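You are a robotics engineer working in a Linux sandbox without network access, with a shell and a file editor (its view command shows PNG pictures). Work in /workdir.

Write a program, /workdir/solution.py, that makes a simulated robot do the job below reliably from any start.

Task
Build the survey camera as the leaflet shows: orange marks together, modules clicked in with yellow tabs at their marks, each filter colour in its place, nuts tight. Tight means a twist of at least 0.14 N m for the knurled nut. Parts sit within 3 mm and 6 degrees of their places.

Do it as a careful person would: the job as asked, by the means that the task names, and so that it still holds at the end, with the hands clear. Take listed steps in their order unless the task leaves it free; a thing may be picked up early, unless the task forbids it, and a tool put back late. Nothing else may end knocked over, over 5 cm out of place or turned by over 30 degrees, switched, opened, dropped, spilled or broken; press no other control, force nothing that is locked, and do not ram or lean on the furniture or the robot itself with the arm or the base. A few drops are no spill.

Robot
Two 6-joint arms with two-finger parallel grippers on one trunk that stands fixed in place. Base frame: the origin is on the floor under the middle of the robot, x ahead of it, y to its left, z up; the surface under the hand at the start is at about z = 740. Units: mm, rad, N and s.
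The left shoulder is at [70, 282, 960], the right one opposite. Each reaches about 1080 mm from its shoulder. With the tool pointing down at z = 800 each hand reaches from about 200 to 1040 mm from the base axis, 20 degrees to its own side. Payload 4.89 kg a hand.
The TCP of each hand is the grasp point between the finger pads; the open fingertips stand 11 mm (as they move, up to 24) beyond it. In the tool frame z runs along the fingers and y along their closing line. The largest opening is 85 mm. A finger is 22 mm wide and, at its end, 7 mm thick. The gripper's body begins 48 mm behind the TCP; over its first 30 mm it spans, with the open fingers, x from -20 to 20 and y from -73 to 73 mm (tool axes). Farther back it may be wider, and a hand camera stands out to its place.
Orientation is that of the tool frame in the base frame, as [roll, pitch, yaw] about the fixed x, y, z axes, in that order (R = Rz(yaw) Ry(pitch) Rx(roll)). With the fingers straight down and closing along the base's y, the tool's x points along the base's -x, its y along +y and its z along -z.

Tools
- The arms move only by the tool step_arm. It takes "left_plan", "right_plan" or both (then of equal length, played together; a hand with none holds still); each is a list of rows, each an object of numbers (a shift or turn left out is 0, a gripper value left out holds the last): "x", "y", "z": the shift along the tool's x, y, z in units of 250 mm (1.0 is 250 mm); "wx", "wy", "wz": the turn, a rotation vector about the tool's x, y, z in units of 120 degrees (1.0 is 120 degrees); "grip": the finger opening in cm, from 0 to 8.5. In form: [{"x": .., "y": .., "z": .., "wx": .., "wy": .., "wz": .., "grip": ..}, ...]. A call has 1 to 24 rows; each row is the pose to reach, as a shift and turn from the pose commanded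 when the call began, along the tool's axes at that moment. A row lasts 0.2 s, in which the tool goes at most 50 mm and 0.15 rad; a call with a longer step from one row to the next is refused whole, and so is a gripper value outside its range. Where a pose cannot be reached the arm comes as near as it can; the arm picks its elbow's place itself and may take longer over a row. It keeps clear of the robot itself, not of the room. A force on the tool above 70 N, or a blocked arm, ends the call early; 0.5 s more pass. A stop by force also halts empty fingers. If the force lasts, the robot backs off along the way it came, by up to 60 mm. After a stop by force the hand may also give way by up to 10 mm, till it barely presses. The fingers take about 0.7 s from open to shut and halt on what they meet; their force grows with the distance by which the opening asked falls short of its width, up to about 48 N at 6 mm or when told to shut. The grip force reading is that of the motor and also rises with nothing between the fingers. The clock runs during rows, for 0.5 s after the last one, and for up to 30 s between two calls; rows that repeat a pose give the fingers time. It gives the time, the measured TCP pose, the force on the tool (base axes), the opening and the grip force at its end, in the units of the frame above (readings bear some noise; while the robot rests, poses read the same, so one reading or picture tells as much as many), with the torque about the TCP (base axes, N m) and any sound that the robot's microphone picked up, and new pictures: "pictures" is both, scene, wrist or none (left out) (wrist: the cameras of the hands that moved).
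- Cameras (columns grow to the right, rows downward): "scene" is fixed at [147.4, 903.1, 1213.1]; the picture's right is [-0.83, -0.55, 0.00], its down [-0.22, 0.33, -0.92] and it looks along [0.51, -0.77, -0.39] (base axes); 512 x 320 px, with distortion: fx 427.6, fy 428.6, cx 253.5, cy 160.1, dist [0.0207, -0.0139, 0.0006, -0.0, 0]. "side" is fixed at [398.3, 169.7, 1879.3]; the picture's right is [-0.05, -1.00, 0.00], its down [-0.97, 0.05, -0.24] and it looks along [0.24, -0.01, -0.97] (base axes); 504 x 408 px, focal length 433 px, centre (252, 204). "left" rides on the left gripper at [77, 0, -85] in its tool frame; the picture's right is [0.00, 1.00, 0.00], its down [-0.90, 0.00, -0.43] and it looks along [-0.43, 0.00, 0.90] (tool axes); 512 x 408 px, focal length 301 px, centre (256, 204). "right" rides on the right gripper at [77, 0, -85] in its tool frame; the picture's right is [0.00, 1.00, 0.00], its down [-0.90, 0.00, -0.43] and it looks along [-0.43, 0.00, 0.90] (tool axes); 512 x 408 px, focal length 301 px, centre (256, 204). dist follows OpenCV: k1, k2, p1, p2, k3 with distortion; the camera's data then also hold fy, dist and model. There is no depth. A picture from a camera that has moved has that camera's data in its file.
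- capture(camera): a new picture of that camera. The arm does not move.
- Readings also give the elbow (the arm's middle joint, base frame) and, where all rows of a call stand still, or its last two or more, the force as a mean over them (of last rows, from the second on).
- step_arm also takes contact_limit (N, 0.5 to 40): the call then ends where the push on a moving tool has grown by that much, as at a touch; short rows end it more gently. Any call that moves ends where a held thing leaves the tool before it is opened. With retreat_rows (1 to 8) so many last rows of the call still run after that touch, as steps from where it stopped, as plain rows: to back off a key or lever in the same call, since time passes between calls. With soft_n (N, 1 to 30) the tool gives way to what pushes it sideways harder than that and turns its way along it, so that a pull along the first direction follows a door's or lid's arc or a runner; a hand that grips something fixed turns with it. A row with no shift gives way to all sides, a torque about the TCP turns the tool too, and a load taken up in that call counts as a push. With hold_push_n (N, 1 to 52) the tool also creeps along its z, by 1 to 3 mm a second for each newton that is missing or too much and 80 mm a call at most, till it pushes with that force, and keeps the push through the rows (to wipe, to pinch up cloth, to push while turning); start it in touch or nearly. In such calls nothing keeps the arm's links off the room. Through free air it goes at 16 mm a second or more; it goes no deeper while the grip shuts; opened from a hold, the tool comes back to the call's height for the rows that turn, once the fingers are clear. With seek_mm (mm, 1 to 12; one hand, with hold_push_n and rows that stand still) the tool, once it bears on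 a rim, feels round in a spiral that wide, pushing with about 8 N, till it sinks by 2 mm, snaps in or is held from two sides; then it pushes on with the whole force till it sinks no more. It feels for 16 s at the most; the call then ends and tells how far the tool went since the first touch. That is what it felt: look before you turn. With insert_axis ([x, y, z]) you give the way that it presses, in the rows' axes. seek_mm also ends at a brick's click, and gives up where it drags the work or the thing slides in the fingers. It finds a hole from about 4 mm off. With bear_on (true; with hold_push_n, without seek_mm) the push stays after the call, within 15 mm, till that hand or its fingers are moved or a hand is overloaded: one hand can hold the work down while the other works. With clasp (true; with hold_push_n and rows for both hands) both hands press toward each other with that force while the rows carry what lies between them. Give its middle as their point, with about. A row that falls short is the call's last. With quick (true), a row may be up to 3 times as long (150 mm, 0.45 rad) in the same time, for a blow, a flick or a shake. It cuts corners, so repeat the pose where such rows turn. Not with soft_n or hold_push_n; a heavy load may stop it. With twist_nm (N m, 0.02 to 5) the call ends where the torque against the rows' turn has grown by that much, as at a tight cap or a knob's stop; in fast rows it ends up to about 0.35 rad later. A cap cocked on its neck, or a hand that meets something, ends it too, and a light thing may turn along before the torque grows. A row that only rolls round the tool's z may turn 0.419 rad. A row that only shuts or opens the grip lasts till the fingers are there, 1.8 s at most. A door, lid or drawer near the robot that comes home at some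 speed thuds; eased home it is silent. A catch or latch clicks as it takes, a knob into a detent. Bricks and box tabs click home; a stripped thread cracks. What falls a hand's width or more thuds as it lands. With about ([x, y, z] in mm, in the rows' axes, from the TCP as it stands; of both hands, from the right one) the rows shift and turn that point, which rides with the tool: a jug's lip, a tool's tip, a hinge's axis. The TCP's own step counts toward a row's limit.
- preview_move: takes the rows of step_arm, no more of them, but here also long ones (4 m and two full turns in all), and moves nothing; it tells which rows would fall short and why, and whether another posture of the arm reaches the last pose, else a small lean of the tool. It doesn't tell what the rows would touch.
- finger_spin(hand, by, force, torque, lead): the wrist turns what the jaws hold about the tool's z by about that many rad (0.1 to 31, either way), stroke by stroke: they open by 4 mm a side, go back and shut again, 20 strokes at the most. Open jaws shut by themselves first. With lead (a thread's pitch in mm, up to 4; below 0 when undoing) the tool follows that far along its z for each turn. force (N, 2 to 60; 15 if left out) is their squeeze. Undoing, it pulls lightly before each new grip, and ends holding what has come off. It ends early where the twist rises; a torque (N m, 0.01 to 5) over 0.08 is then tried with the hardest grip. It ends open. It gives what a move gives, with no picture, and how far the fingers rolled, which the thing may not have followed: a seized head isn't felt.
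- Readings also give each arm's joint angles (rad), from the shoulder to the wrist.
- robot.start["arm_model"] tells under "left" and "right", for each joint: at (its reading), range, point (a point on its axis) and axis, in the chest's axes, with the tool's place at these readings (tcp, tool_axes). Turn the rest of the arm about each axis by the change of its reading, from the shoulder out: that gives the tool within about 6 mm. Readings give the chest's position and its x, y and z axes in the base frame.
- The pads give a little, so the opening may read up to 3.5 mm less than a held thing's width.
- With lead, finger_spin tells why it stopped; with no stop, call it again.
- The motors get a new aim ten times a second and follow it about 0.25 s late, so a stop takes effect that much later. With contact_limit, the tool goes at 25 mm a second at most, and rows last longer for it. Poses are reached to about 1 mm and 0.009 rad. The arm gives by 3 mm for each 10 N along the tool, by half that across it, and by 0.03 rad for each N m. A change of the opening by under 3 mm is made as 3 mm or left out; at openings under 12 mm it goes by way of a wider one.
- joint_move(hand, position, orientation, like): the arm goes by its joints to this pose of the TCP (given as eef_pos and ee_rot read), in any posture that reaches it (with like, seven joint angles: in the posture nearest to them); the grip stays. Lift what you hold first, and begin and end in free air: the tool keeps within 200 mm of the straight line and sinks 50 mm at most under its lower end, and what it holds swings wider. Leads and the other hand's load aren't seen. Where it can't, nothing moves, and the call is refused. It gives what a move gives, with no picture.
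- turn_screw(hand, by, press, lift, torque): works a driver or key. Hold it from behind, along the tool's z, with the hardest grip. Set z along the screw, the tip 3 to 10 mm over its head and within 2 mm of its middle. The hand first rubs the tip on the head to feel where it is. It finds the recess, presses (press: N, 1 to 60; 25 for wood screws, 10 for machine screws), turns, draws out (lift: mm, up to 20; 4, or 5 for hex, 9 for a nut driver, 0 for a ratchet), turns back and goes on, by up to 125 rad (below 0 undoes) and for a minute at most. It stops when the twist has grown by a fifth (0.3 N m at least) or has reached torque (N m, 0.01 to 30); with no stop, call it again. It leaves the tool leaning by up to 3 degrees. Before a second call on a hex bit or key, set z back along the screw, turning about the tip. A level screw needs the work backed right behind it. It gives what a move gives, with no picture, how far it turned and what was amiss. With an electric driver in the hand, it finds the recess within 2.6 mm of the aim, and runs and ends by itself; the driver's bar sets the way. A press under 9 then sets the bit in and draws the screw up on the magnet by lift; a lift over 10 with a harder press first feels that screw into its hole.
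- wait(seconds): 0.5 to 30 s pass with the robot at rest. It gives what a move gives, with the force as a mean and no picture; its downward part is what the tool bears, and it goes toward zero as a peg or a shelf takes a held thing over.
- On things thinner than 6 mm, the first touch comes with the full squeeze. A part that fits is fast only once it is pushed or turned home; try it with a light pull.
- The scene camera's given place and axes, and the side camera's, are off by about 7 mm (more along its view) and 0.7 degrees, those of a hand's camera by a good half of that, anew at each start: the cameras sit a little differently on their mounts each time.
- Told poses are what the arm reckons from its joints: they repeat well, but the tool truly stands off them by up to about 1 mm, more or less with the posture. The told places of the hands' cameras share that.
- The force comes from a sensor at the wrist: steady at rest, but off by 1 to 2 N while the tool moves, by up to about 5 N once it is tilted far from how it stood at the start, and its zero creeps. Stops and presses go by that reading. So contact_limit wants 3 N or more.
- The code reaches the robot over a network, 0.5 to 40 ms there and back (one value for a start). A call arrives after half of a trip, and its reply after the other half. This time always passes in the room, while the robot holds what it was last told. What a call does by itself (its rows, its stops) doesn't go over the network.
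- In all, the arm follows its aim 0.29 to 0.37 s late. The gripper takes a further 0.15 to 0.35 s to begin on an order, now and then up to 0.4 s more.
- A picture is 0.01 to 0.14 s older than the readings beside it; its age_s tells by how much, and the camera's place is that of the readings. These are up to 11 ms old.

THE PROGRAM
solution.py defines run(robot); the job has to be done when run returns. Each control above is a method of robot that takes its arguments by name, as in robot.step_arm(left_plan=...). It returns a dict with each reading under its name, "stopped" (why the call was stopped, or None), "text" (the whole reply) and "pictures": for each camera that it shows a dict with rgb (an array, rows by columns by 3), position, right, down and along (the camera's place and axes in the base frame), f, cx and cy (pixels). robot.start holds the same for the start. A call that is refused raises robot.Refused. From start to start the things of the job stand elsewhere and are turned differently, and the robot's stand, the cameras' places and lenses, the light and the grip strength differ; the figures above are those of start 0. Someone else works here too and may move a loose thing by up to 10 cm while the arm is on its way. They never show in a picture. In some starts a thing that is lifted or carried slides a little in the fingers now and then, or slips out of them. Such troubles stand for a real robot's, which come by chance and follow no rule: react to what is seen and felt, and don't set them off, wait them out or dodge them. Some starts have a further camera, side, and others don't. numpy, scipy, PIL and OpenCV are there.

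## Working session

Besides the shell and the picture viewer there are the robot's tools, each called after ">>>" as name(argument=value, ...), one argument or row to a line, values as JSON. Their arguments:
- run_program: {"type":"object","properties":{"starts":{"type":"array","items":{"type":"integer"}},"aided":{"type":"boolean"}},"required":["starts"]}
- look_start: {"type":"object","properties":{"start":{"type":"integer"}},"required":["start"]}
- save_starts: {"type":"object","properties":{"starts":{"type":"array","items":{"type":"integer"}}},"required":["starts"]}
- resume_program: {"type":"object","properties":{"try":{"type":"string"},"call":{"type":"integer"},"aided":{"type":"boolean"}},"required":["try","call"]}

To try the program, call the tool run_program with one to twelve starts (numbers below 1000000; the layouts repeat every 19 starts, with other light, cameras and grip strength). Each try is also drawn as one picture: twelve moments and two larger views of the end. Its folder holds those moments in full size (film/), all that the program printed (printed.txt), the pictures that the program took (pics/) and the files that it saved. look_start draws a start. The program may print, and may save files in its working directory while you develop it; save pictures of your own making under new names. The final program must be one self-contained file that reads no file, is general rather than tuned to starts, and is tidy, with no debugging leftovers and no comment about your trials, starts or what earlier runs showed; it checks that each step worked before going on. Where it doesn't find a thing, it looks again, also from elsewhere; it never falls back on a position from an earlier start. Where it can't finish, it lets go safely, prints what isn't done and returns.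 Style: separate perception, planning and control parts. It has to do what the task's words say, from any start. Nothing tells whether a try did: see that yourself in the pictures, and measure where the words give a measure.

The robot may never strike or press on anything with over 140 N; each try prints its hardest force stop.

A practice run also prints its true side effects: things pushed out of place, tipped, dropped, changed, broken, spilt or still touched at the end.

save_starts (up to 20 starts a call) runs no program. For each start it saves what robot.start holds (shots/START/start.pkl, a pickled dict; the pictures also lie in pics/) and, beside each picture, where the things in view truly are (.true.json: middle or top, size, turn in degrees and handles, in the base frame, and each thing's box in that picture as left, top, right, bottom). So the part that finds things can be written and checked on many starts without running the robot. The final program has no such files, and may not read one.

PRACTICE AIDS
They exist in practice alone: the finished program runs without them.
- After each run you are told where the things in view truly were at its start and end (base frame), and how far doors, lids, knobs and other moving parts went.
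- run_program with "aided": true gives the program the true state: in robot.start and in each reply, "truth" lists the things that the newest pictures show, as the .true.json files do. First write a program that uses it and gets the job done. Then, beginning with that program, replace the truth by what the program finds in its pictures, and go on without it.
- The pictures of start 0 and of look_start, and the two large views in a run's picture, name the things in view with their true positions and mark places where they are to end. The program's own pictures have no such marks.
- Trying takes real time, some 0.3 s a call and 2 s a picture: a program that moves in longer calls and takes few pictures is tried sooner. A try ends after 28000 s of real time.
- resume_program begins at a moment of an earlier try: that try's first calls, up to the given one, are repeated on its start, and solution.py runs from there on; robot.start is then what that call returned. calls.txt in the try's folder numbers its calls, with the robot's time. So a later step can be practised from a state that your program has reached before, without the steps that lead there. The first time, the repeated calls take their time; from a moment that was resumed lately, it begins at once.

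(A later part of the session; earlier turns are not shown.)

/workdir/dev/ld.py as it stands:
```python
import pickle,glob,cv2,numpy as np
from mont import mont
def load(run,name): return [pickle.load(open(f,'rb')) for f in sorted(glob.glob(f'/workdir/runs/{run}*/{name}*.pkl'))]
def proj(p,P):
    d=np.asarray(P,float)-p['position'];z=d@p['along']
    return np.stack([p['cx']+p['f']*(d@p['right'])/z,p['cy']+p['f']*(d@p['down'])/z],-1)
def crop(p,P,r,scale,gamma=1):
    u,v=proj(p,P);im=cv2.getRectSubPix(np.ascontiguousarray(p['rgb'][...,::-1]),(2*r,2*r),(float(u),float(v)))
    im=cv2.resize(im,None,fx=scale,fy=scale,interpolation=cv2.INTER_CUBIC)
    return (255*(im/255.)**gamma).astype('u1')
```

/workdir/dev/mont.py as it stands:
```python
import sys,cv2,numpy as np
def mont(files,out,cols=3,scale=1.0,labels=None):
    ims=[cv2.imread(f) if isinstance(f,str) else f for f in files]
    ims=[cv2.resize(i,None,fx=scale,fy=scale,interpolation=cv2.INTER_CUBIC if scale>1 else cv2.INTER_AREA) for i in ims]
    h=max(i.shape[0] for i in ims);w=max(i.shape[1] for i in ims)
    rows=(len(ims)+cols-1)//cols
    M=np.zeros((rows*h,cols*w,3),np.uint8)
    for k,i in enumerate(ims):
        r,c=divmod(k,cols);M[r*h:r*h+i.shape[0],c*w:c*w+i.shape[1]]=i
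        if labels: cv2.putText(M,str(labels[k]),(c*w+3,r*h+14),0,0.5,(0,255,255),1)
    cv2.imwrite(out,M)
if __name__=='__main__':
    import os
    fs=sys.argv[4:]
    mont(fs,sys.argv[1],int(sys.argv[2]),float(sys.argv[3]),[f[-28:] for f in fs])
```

View /workdir/v/a.png

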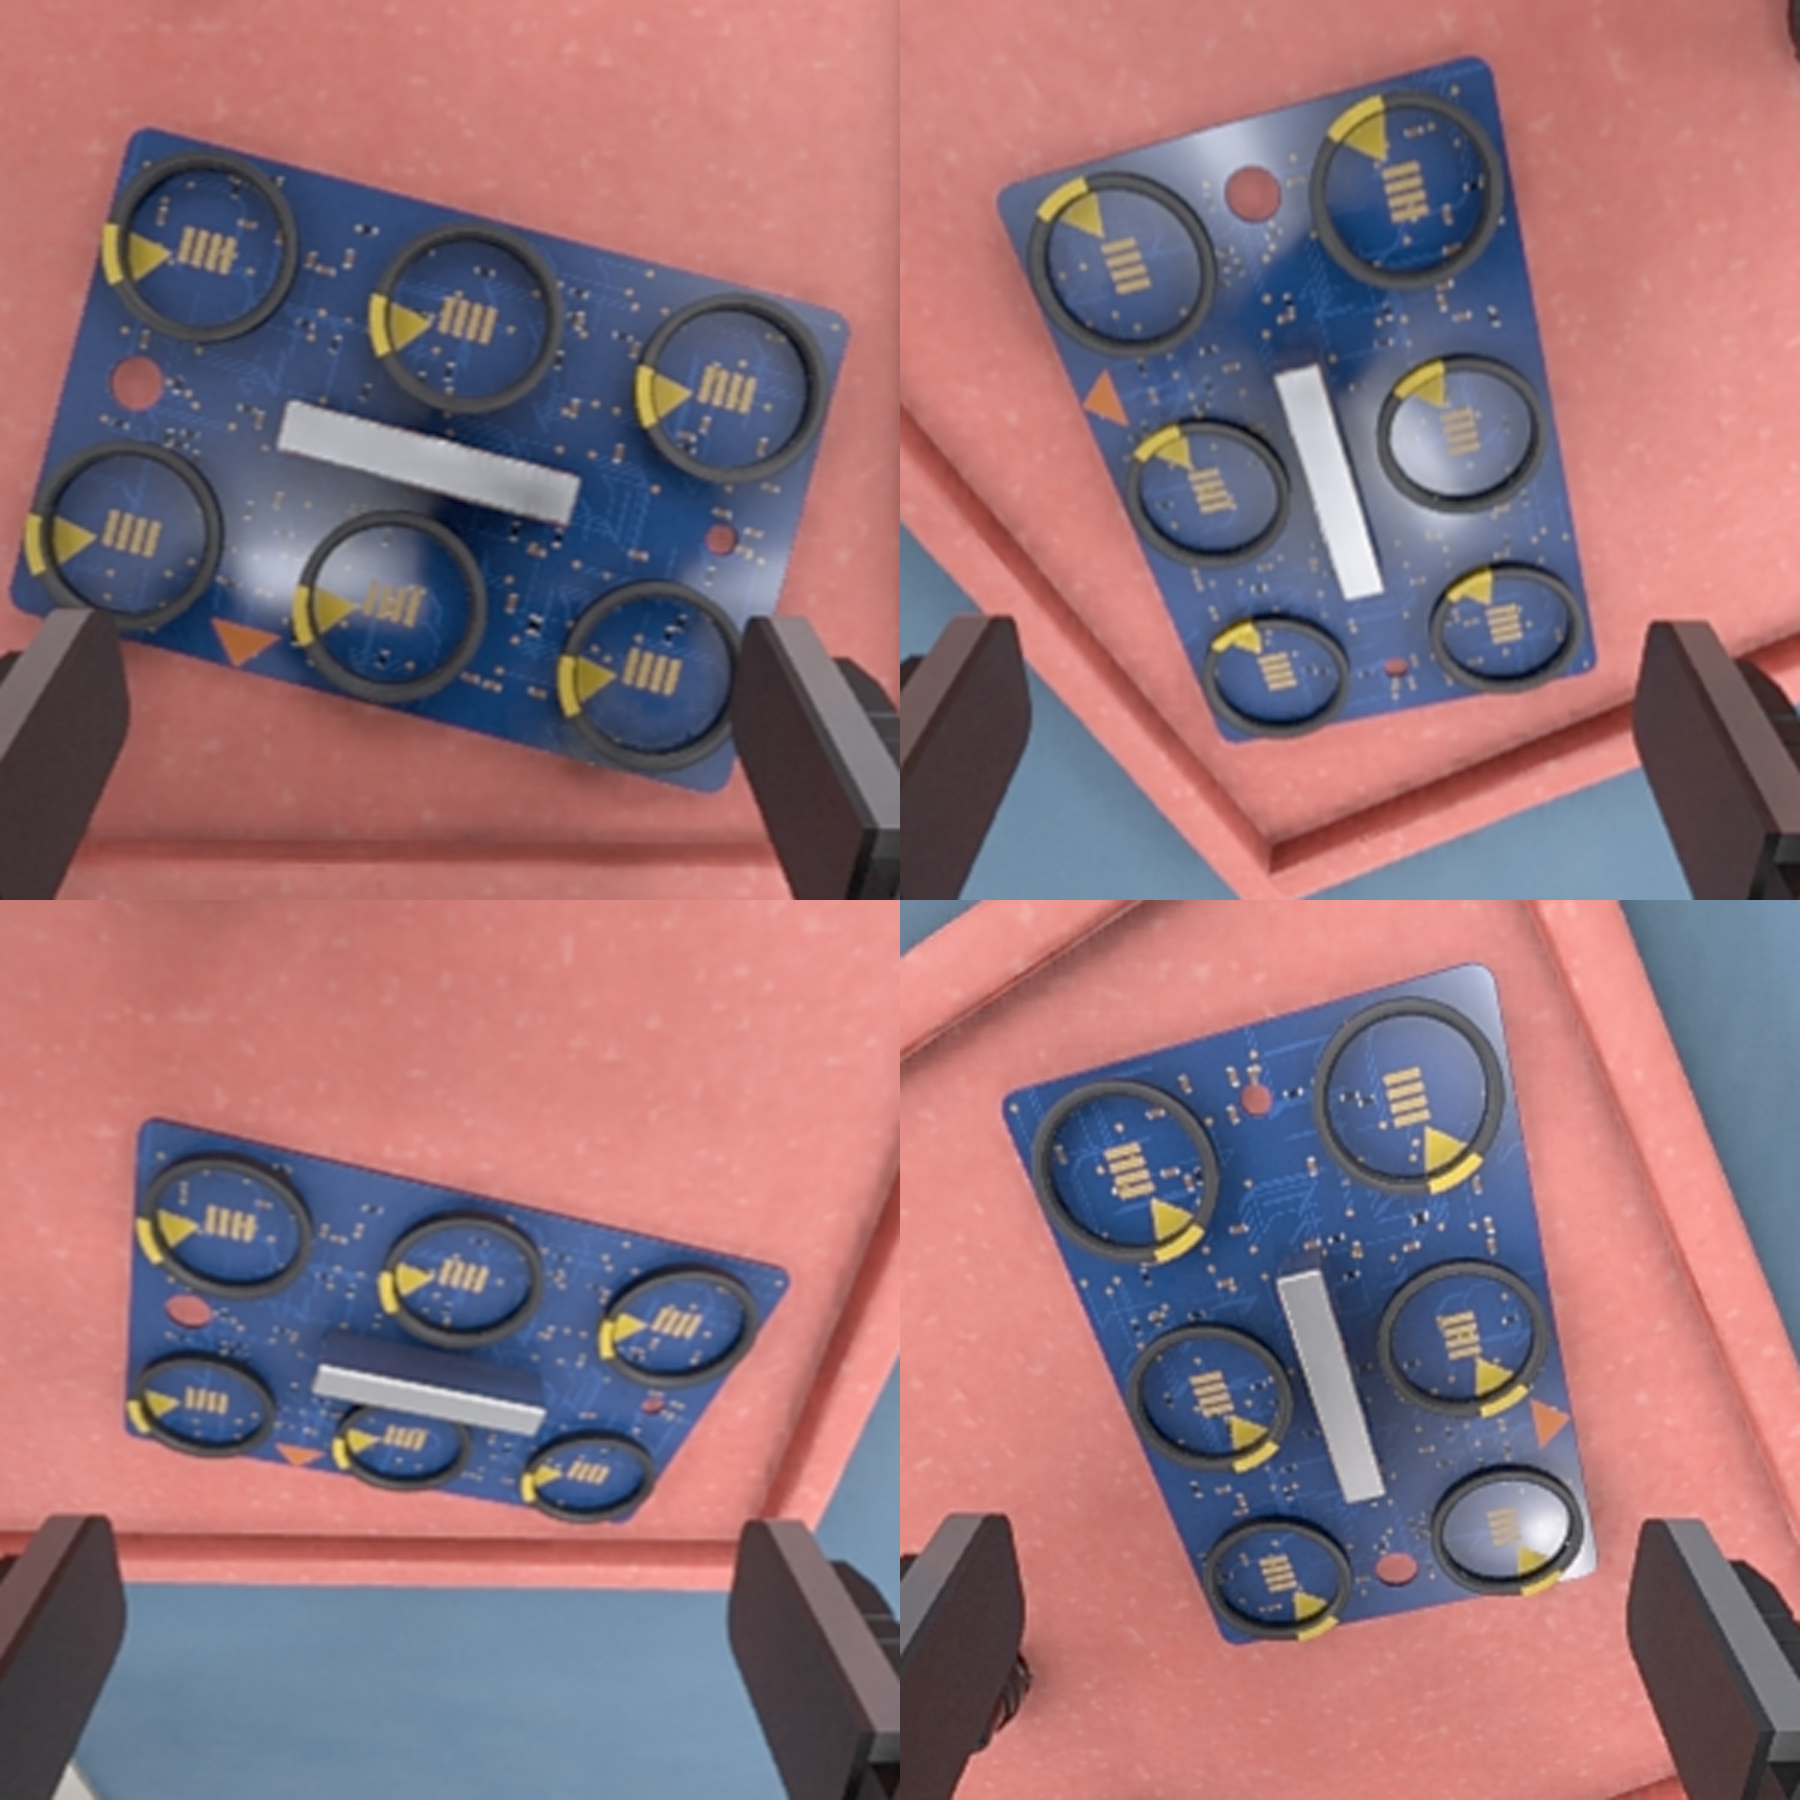

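View /workdir/v/b.png

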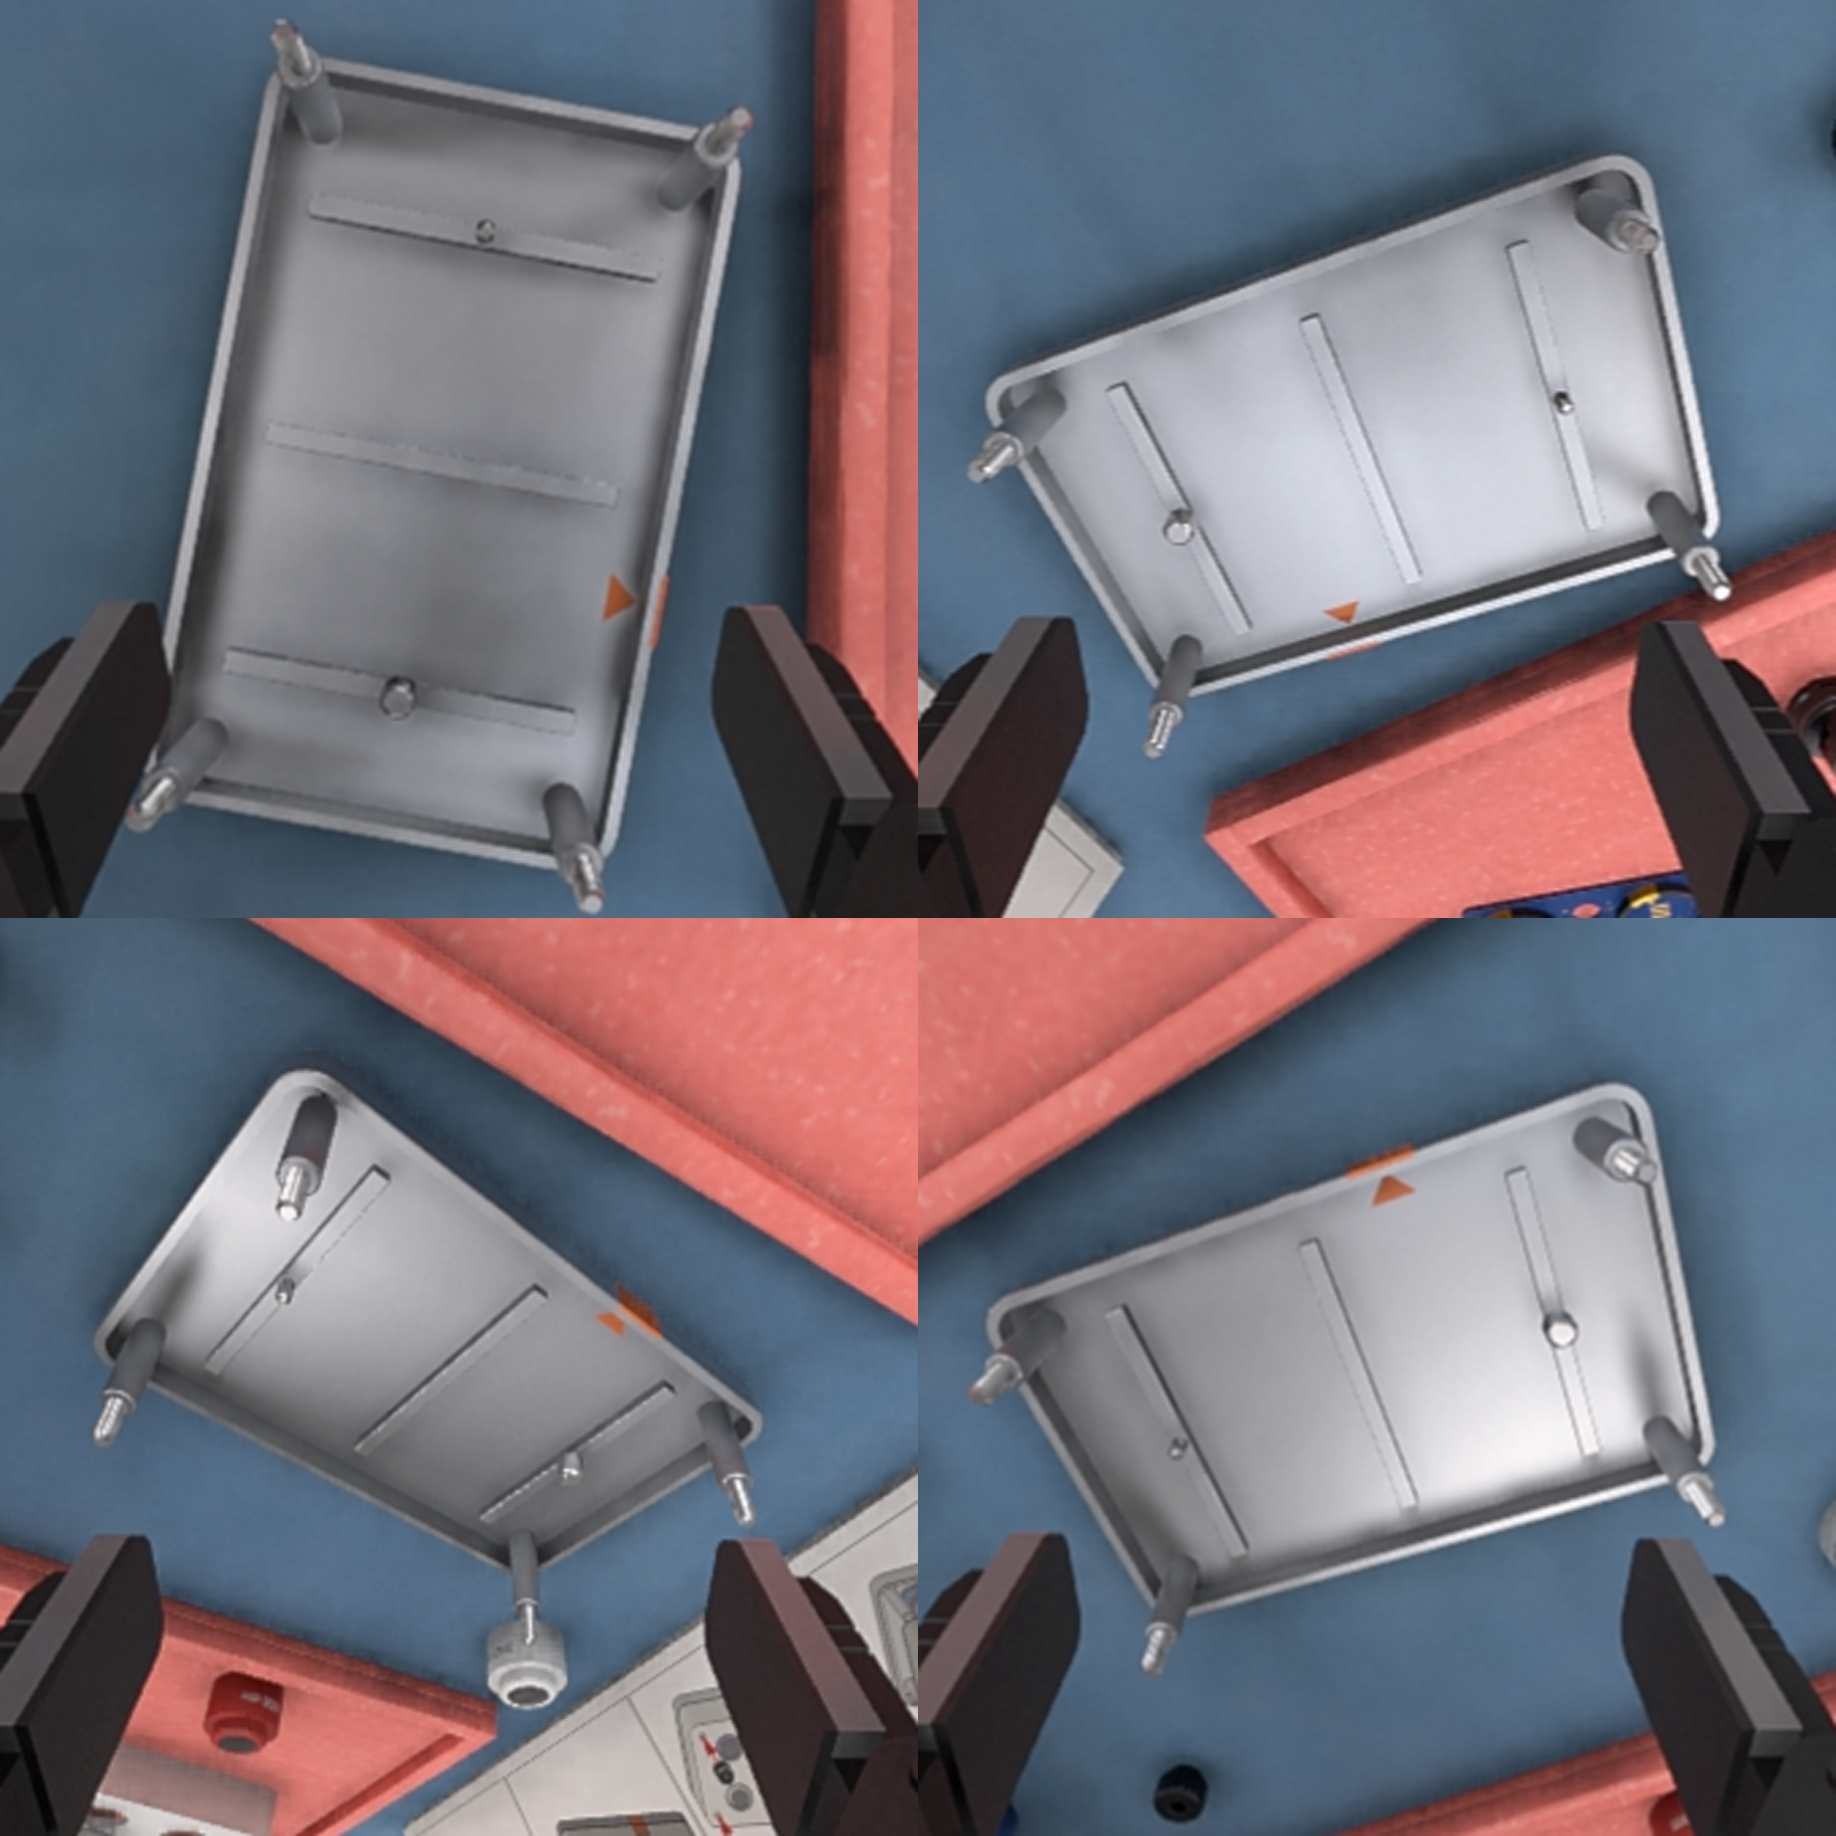

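```bash
cd /workdir/dev; python3 - <<'E'
from ld import *
from scipy.spatial.transform import Rotation as Rot
import json
for hand,names in (('left',['board','mod','chas','nut']),('right',['cover','cup'])):
    O=[];A=[]
    for n in names:
        for d in load('004',n):
            p=d['pic'];r=d['read'];R=Rot.from_euler('xyz',r[hand+'_ee_rot']).as_matrix()
            O.append(R.T@(p['position']-r[hand+'_eef_pos']));A.append(R.T@np.stack([p['right'],p['down'],p['along']],1))
    print(np.mean(O,0),np.std(O,0));print(np.mean(A,0),np.std(A,0))
S=set()
for f in glob.glob('../shots/*/pics/*.true.json'):
    for t in json.load(open(f))['things']: S.add((t['name'],tuple(t['size']),tuple(t['foot_top_z'])))
for s in sorted(S): print(s)
# board crops over all layouts
ims=[]
for s in range(19):
    d=pickle.load(open(f'../shots/{s}/start.pkl','rb'))
    T=[t for f in glob.glob(f'../shots/{s}/pics/*.true.json') for t in json.load(open(f))['things'] if t['name']=='sensor board'][0]
    row=[]
    for cam in ('left','side'):
        p=d['pictures'][cam];a=np.radians(T['yaw'])
        u,v=np.meshgrid(np.arange(-72,72,.65),np.arange(50,-50,-.65))
        P=np.stack([T['centre'][0]+u*np.cos(a)-v*np.sin(a),T['centre'][1]+u*np.sin(a)+v*np.cos(a),751+0*u],-1)
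        m=proj(p,P).astype('f4');row.append(cv2.remap(p['rgb'][...,::-1].copy(),m[...,0],m[...,1],cv2.INTER_CUBIC))
    ims.append(np.hstack(row))
mont(ims,'../v/a.png',4,1,list(range(19)))
E
```

```text
[ 76.99300218   0.27897947 -84.97235625] [0.44421078 0.39535721 0.21103099]
[[-1.03960946e-04 -9.02813699e-01 -4.30028079e-01]
 [ 1.00000349e+00 -1.10404977e-04 -1.30377547e-05]
 [-5.11052072e-05 -4.30025806e-01  9.02807310e-01]] [[6.04229929e-04 3.19883931e-04 6.72289914e-04]
 [3.39106076e-05 6.02441306e-04 7.60460509e-04]
 [7.73528626e-04 6.70840932e-04 3.24466778e-04]]
[ 7.68793663e+01 -7.97872403e-02 -8.50874337e+01] [0.26226127 0.23582955 0.14816915]
[[-2.79374838e-04 -9.02870302e-01 -4.29966621e-01]
 [ 1.00000764e+00 -3.66565315e-04  1.33872155e-04]
 [-2.91977865e-04 -4.29951322e-01  9.02857352e-01]] [[7.07041885e-04 3.69524026e-04 7.55892058e-04]
 [2.77492755e-05 6.75655759e-04 8.55425020e-04]
 [8.55577222e-04 7.50678672e-04 3.56801294e-04]]
('camera chassis', (166.0, 106.0, 46.0), (740.0, 786.0))
('camera cover', (166.0, 106.0, 37.0), (748.0, 785.0))
('filter cup', (32.0, 32.0, 24.0), (740.0, 764.0))
('filter cup', (32.0, 32.0, 24.0), (748.0, 772.0))
('knurled nut', (17.0, 17.0, 12.0), (740.0, 752.0))
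('sensor board', (128.0, 86.0, 14.0), (748.0, 762.0))
('sensor module', (25.0, 25.0, 20.0), (740.0, 760.0))
('sensor module', (25.0, 25.0, 20.0), (748.0, 768.0))
```

View /workdir/v/a.png

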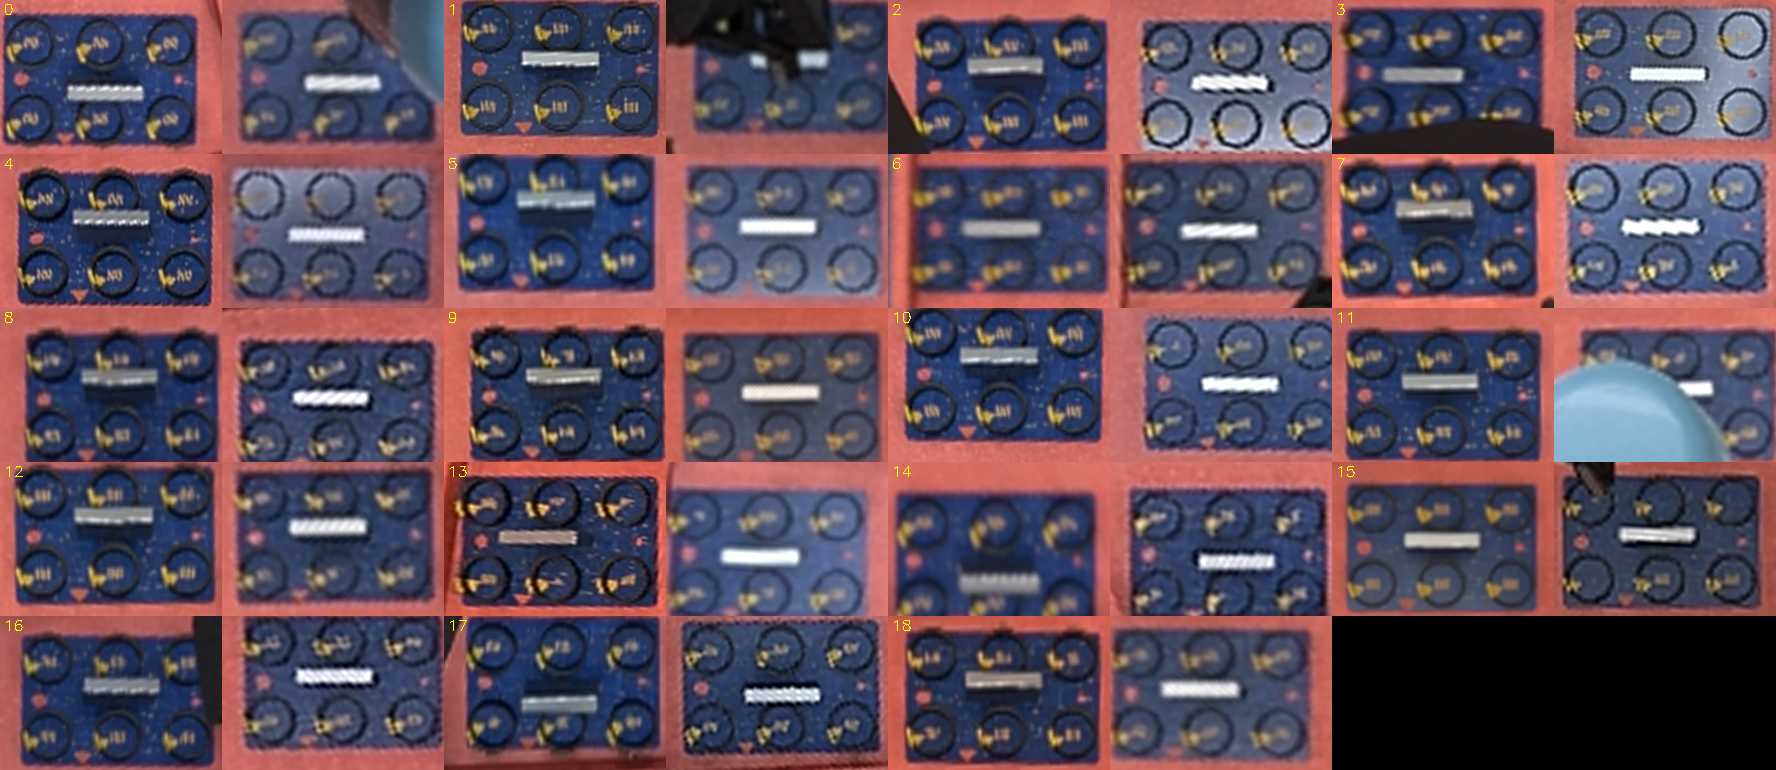

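```bash
cd /workdir/dev; cat > geo.py <<'E'
import numpy as np, cv2
from scipy.spatial.transform import Rotation as Rot
from scipy.optimize import least_squares
from scipy.ndimage import map_coordinates, gaussian_filter1d
from ld import *
def rz(a): c,s=np.cos(a),np.sin(a); return np.array([[c,-s,0],[s,c,0],[0,0,1.]])
def cam(pic,cal):
    R=np.stack([pic['right'],pic['down'],pic['along']],1); u,_,v=np.linalg.svd(R);R=u@v
    return pic['position']+R@cal[:3], R@Rot.from_rotvec(cal[3:6]/1000).as_matrix()
def pr(c,P):
    d=(P-c[0])@c[1]; return np.stack([256+301*d[...,0]/d[...,2],204+301*d[...,1]/d[...,2]],-1)
def circ(x,y,r,n=24,inward=False):
    a=np.arange(n)*2*np.pi/n;N=np.stack([np.cos(a),np.sin(a)],1)
    return np.array([x,y])+r*N,(-N if inward else N)
def rrect(l,w,r,nl=20,nw=14,nc=3,x=0,y=0):
    P=[];N=[]
    for k in range(4):
        a,b,n=(l/2,w/2,nw) if k%2==0 else (w/2,l/2,nl)
        t=(np.arange(n)+.5)/n*2-1
        p=[np.stack([a+0*t,t*(b-r)],1)];q=[np.stack([1+0*t,0*t],1)]
        if nc:
            an=(np.arange(nc)+.5)/nc*np.pi/2;u=np.stack([np.cos(an),np.sin(an)],1)
            p.append([a-r,b-r]+r*u);q.append(u)
        M=rz(k*np.pi/2)[:2,:2];P.append(np.vstack(p)@M.T);N.append(np.vstack(q)@M.T)
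    return np.vstack(P)+[x,y],np.vstack(N)
def sil(PN,z0,z1,eye,only=None):
    P,N=PN;face=((eye[:2]-P)*N).sum(1)>0
    z=np.where(face,z0,z1);ok=np.ones(len(P),bool)
    if only=='away': ok=~face
    if only=='face': ok=face
    return np.c_[P,z],np.c_[-N[:,1],N[:,0],0*z],np.c_[N,0*z],ok
def side(x,y,r,z0,z1,eye,n=6):
    d=eye[:2]-[x,y];D=np.linalg.norm(d);a=np.arctan2(d[1],d[0]);b=np.arccos(min(r/D,1))
    P=[];N=[]
    for s in(-1,1):
        u=np.array([np.cos(a+s*b),np.sin(a+s*b),0])
        for z in np.linspace(z0,z1,n): P.append([x,y,z]+r*u);N.append(u)
    return np.array(P,float),np.tile([0,0,1.],(2*n,1)),np.array(N),np.full(2*n,D>r*4)
def fit(pics,model,D,free,cal,pose,reach=(10,5,3,2,2),calfree=True,draw=None,posefree=(0,1,2,3),perview=False,scale=3):
    D=dict(D);cal=np.array(cal,float);pose=np.array(pose,float)
    ims=[p['rgb'].astype('f4') for p in pics];pf=list(posefree)
    def world(m,c,pose):
        R=rz(pose[3]);eye=(c[0]-pose[:3])@R
        G=m(eye);return [(g[0][0]@R.T+pose[:3],g[0][1]@R.T,g[0][2]@R.T,g[0][3],g[1]) for g in G]
    for it,rc in enumerate(reach):
        obs=[]
        for p,im in zip(pics,ims):
            c=cam(p,cal);eye0=(c[0]-pose[:3])@rz(pose[3]);o=[]
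            for P,T,N,ok,w in world(lambda e:model(D,e),c,pose):
                q=pr(c,P);t=pr(c,P+.1*T)-q;n=np.stack([t[:,1],-t[:,0]],1);n/=np.linalg.norm(n,axis=1)[:,None]
                n*=np.sign(((pr(c,P+.1*N)-q)*n).sum(1))[:,None]
                s=np.arange(-rc-2,rc+2.01,.25);tt=np.stack([-n[:,1],n[:,0]],1)
                prof=0
                for k in(-1,0,1):
                    X=(q[:,None]+s[None,:,None]*n[:,None]+k*tt[:,None]).astype('f4')
                    prof=prof+cv2.remap(im,X[...,0],X[...,1],cv2.INTER_CUBIC)/3
                g=gaussian_filter1d(prof,2.5,axis=1,order=1)*4
                g=np.linalg.norm(g,axis=2) if w is None else g@np.array(w,float)
                gi=g[:,8:-8];j=gi.argmax(1);i=np.arange(len(j));a,b,cc=g[i,j+7],g[i,j+8],g[i,j+9]
                off=s[j+8]+.25*np.clip(.5*(a-cc)/np.minimum(a-2*b+cc,-1e-6),-1,1)
                v=ok&(b>4)&(j>0)&(j<gi.shape[1]-1)&(q>4).all(1)&(q<[508,404]).all(1)
                v&=~((q[:,1]>252)&(abs(q[:,0]-256)>98)&(abs(q[:,0]-256)<135+(q[:,1]-252)*1.2))
                o.append((q+off[:,None]*n,n,v))
            obs.append((o,eye0))
        fr=free if it>=1 else []
        def un(x):
            c=x[:6] if calfree else cal;p=pose.copy();p[pf]=x[6:6+len(pf)];d=dict(D);d.update(zip(fr,x[6+len(pf):]));return c,p,d
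        def res(x,split=False):
            c_,p_,d=un(x);out=[]
            for p,(o,eye0) in zip(pics,obs):
                c=cam(p,c_)
                out.append([((pr(c,g[0])-q)*n).sum(1)[v] for g,(q,n,v) in zip(world(lambda e:model(d,eye0),c,p_),o)])
            if split: return out
            return np.concatenate([r for o in out for r in o]+[x[:3]*.01,x[3:6]*.005,1e-3*(x[6:]-x0[6:])])
        x0=np.r_[cal,pose[pf],[D[k] for k in fr]]
        r=least_squares(res,x0,loss='cauchy',f_scale=max(.4,rc/5),x_scale='jac',max_nfev=15)
        cal,pose,D=un(r.x)
    o=res(r.x,True)
    print('cal',cal.round(2),'pose',pose[:3].round(2),np.degrees(pose[3]).round(2),{k:round(float(D[k]),2) for k in free})
    print('med abs/view',[round(float(np.median(abs(np.concatenate(v)))),2) for v in o])
    print('med abs/group',[round(float(np.median(abs(np.concatenate([v[k] for v in o])))),2) for k in range(len(o[0]))])
    if draw:
        out=[]
        for p,(ob,e) in zip(pics,obs):
            c=cam(p,cal);im=cv2.resize((255*(p['rgb'][...,::-1]/255.)**.7).astype('u1'),None,fx=scale,fy=scale,interpolation=cv2.INTER_CUBIC);A=[]
            for g,(q,n,v) in zip(world(lambda e:model(D,e),c,pose),ob):
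                for u,vv,ok in zip(pr(c,g[0]),v,g[3]):
                    if ok: cv2.circle(im,tuple(((u+.5)*scale).astype(int).tolist()),1,(0,255,0) if vv else (0,0,255),-1);A.append(u)
            lo=np.maximum((np.min(A,0)-8)*scale,0).astype(int);hi=((np.max(A,0)+8)*scale).astype(int)
            out.append(im[lo[1]:hi[1],lo[0]:hi[0]])
        mont([out[i] for i in draw[1]],draw[0],draw[2])
    return cal,pose,D
def ortho(p,cal,pose,z,ext,res=.15,gamma=.7):
    u,v=np.meshgrid(np.arange(-ext[0],ext[0],res),np.arange(ext[1],-ext[1],-res))
    m=pr(cam(p,cal),np.stack([u,v,0*u+z],-1)@rz(pose[3]).T+pose[:3]).astype('f4')
    im=cv2.remap(p['rgb'][...,::-1].copy(),m[...,0],m[...,1],cv2.INTER_CUBIC);return (255*(im/255.)**gamma).astype('u1')
def cat(*g): return tuple(np.concatenate(x) for x in zip(*g))
E
cat > g1.py <<'E'
from geo import *
DK=[-.33,-.33,-.33];BR=[.33,.33,.33]
def cover(D,e):
    S=[(x*D['sx'],y*D['sy']) for x in(-1,0,1) for y in(-1,1)];Q=[(x*D['px'],y*D['py']) for x in(-1,1) for y in(-1,1)]
    return [(sil(rrect(D['l'],D['w'],D['r']),0,0,e),[0,-.5,-.5]),
      (cat(*[sil(circ(x,y,D['R'],24,True),-D['t'],0,e) for x,y in S]),[0,-.5,-.5]),
      (cat(*[sil(circ(x,y,D['rp'],12,True),-D['t'],0,e,'away') for x,y in Q]),DK)]
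P=[d['pic'] for d in load('004','cover')]
cal,pose,D=fit(P,cover,dict(l=166,w=106,r=9,sx=44,sy=24,px=72,py=42,R=12.5,t=3,rp=3),['l','w','r','sx','sy','px','py','R','t','rp'],np.zeros(6),[770,-214,773,np.radians(-10)],reach=(14,10,6,3,2,2),draw=('../v/a.png',[0,1,4,7],2),scale=2)
np.save('calR.npy',cal);np.save('cover.npy',pose)
def board(D,e):
    S=[(x*D['sx'],y*D['sy']) for x in(-1,0,1) for y in(-1,1)]
    return [(sil(rrect(D['l'],D['w'],D['r'],nc=1),0,D['t'],e),[1,0,-.3]),
      (sil(circ(D['h1'],0,D['r1'],16,True),0,D['t'],e),[1,0,-.3]),(sil(circ(D['h2'],0,D['r2'],10,True),0,D['t'],e),[1,0,-.3]),
      (cat(*[sil(circ(x,y,D['Ro'],24),D['t'],D['h'],e) for x,y in S]),[0,0,1]),
      (cat(*[sil(circ(x,y,D['Ri'],24,True),D['t'],D['h'],e) for x,y in S]),[0,0,1]),
      (sil(rrect(D['cl'],D['cw'],0,10,2,0),D['ch'],D['ch'],e),DK)]
P=[d['pic'] for d in load('004','board')]
D0=dict(l=128,w=86,r=3,t=2,sx=44,sy=24,h1=-50,h2=50,r1=4.2,r2=2.5,Ro=15.5,Ri=13,h=5,cl=46,cw=8,ch=14)
cal,pose,D=fit(P,lambda D,e:board(D,e)[:1],D0,[],np.zeros(6),[816,364,748,np.radians(75)],reach=(14,10,6,3))
cal,pose,D=fit(P,board,D0,list(D0),cal,pose,reach=(4,4,3,2,2),draw=('../v/b.png',[0,1,4,8],2))
np.save('calL.npy',cal);np.save('board.npy',pose)
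E
time python3 g1.py
```

```text
cal [ 1.77  0.82  3.5  -1.48 -0.54  6.58] pose [ 770.83 -213.61  773.18] -10.48 {'l': 166.78, 'w': 106.71, 'r': 10.48, 'sx': 46.16, 'sy': 25.08, 'px': 71.23, 'py': 41.15, 'R': 13.06, 't': -0.1, 'rp': 2.75}
med abs/view [0.14, 0.13, 0.17, 0.24, 0.21, 0.17, 0.11, 0.23, 0.24, 0.13]
med abs/group [0.18, 0.17, 0.17]
cal [  1.44  -2.43  -6.75  -2.36   9.54 -15.33] pose [816.03 363.52 749.07] 75.69 {}
med abs/view [0.23, 0.25, 0.15, 0.21, 0.15, 0.28, 0.14, 0.16, 0.4, 0.13]
med abs/group [0.2]
cal [  1.63  -2.4   -6.4   -1.94   8.66 -13.19] pose [815.95 363.53 749.33] 75.57 {'l': 127.72, 'w': 85.66, 'r': 4.19, 't': 1.99, 'sx': 46.03, 'sy': 25.03, 'h1': -52.04, 'h2': 51.91, 'r1': 4.61, 'r2': 2.51, 'Ro': 16.03, 'Ri': 13.31, 'h': 5.57, 'cl': 47.77, 'cw': 7.87, 'ch': 13.34}
med abs/view [0.3, 0.27, 0.22, 0.22, 0.22, 0.24, 0.23, 0.2, 0.33, 0.15]
med abs/group [0.24, 0.17, 0.26, 0.28, 0.2, 0.23]
real	0m14.254s
user	0m20.031s
sys	0m0.220s
```

View /workdir/v/b.png

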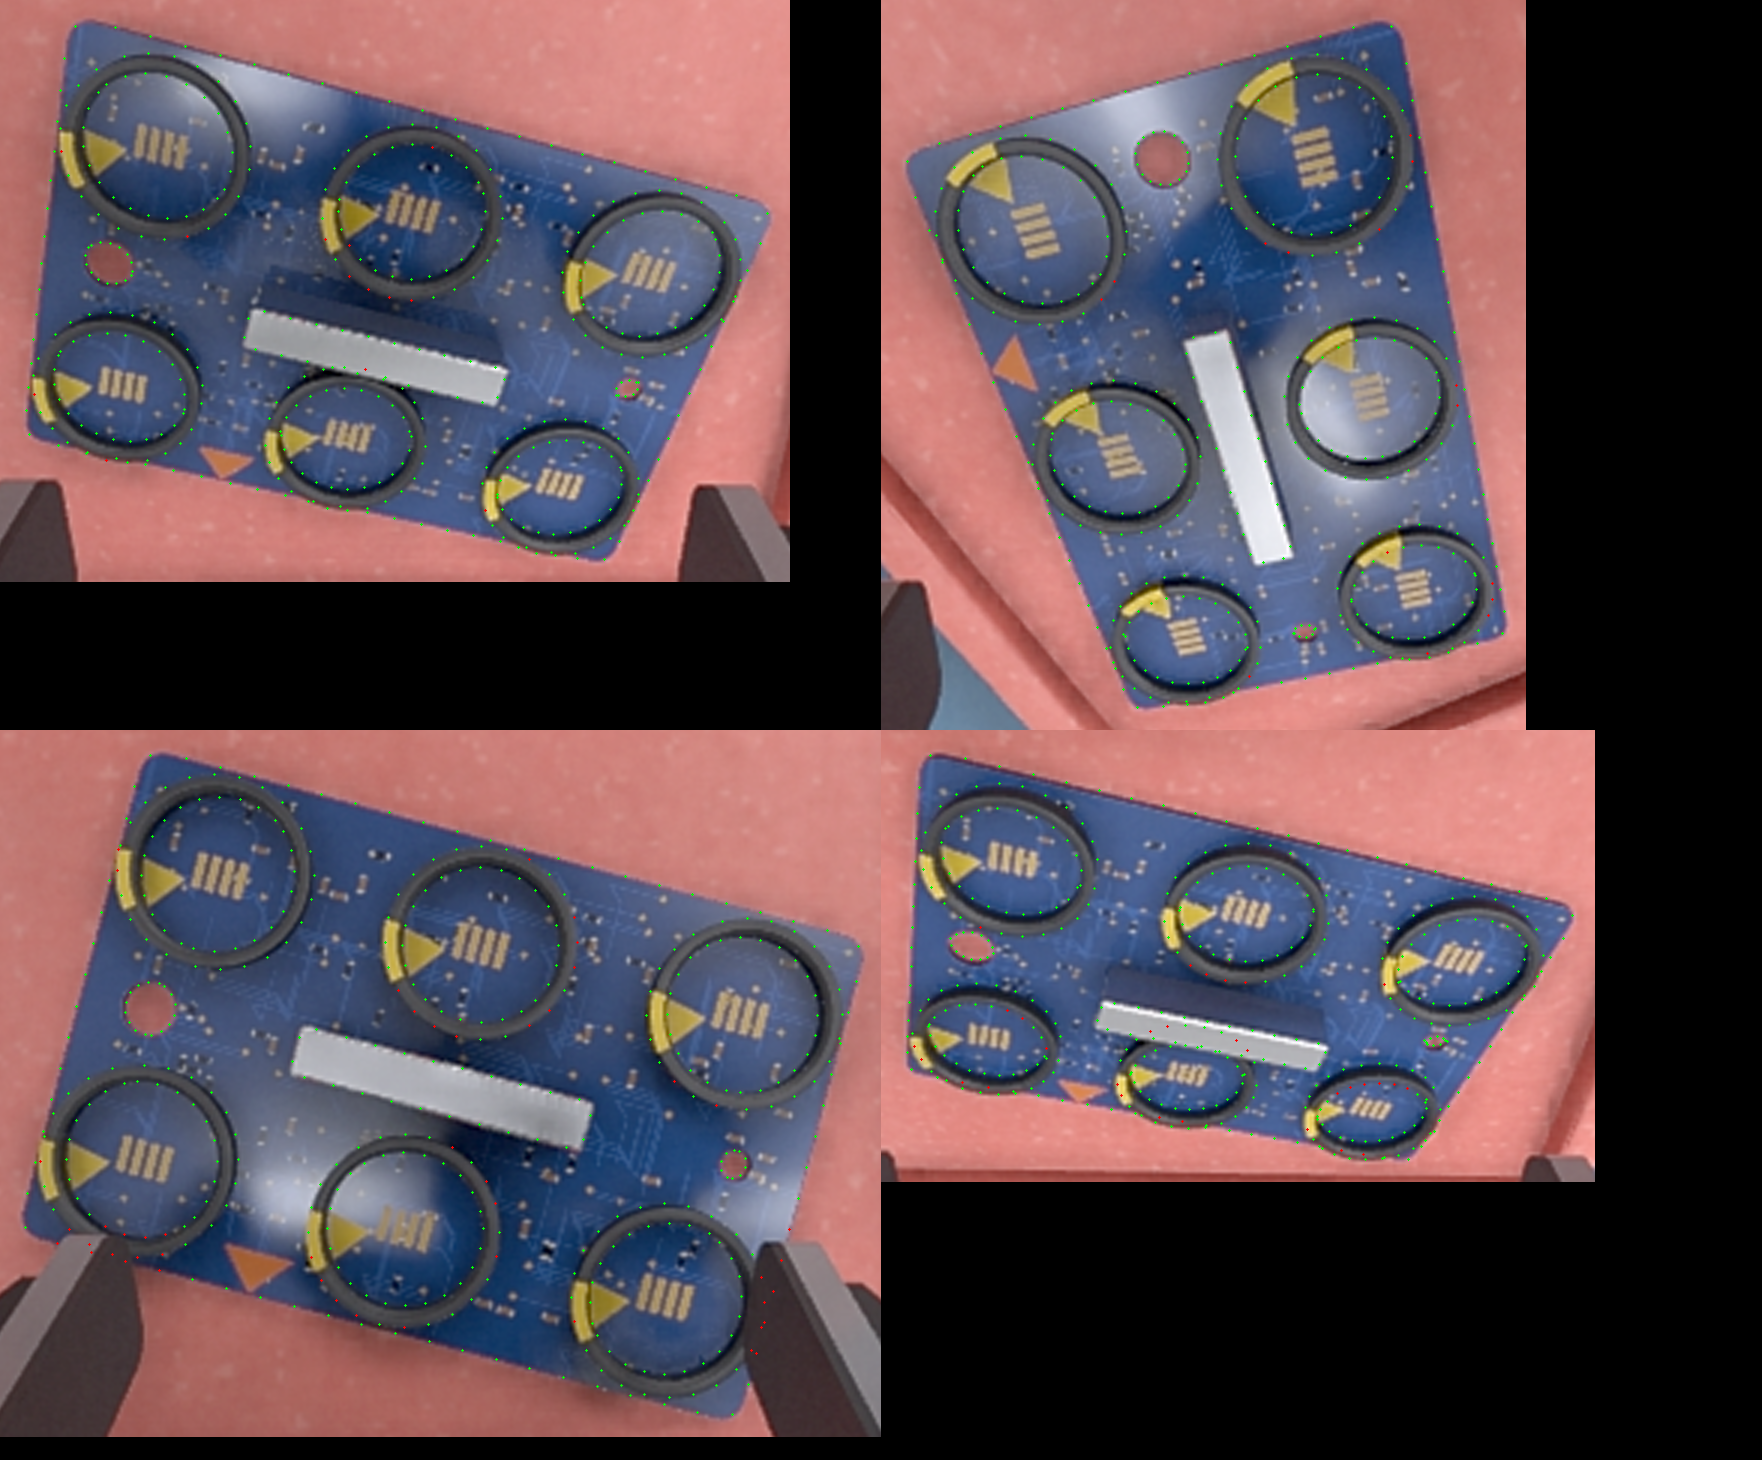

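```bash
cd /workdir/dev; cat > g2.py <<'E'
from geo import *
import io,contextlib
src=open('g1.py').read()
exec(src[src.index('DK='):src.index("P=[d['pic'] for d in load('004','cover')]")]);exec(src[src.index('def board'):src.index("P=[d['pic'] for d in load('004','board')]")])
Dc={'l': 166.78, 'w': 106.71, 'r': 10.48, 'sx': 46, 'sy': 25, 'px': 71, 'py': 41, 'R': 13.0, 't': 0, 'rp': 2.75}
Db={'l': 128, 'w': 86, 'r': 4, 't': 2, 'sx': 46., 'sy': 25., 'h1': -52., 'h2': 52, 'r1': 4.6, 'r2': 2.5, 'Ro': 16.0, 'Ri': 13.3, 'h': 5.6, 'cl': 48, 'cw': 8, 'ch': 13.5}
for n,m,D,c in(('cover',cover,Dc,'calR'),('board',board,Db,'calL')):
    cal=np.load(c+'.npy');pose=np.load(n+'.npy')
    for d in load('004',n):
        with contextlib.redirect_stdout(io.StringIO()) as f: _,p,_=fit([d['pic']],m,D,[],cal,pose,reach=(3,2),calfree=False)
        print(n,(p[:3]-pose[:3]).round(2),np.degrees(p[3]-pose[3]).round(2),f.getvalue().split('\n')[1],d['pic']['age_s'])
E
python3 g2.py
```

```text
cover [-0.13  0.12  0.15] -0.03 med abs/view [0.18] 0.019
cover [-0.07 -0.19  0.48] -0.0 med abs/view [0.17] 0.024
cover [ 0.17 -0.23  0.33] 0.03 med abs/view [0.18] 0.029
cover [-0.14  0.2   0.01] -0.0 med abs/view [0.11] 0.024
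cover [-0.09 -0.14 -0.05] -0.04 med abs/view [0.15] 0.029
cover [-0.05  0.    0.34] -0.01 med abs/view [0.19] 0.034
cover [0.04 0.05 0.15] 0.03 med abs/view [0.18] 0.038
cover [-0.11 -0.01 -0.25] -0.02 med abs/view [0.13] 0.043
cover [-0.17  0.03  0.55] -0.01 med abs/view [0.14] 0.038
cover [-0.05 -0.05  0.15] -0.01 med abs/view [0.13] 0.042
board [ 0.08  0.18 -0.2 ] -0.02 med abs/view [0.23] 0.022
board [-0.06  0.17 -0.01] -0.0 med abs/view [0.26] 0.026
board [ 0.04 -0.06 -0.04] 0.0 med abs/view [0.2] 0.031
board [ 0.12 -0.06 -0.2 ] 0.01 med abs/view [0.22] 0.036
board [ 0.01  0.04 -0.16] -0.01 med abs/view [0.24] 0.031
board [-0.14 -0.03  0.03] -0.01 med abs/view [0.19] 0.036
board [0.14 0.06 0.27] 0.01 med abs/view [0.21] 0.04
board [-0.02 -0.13 -0.24] 0.03 med abs/view [0.23] 0.045
board [ 0.43 -0.19 -0.2 ] 0.01 med abs/view [0.22] 0.05
board [ 0.04  0.02 -0.3 ] -0.0 med abs/view [0.14] 0.044
```

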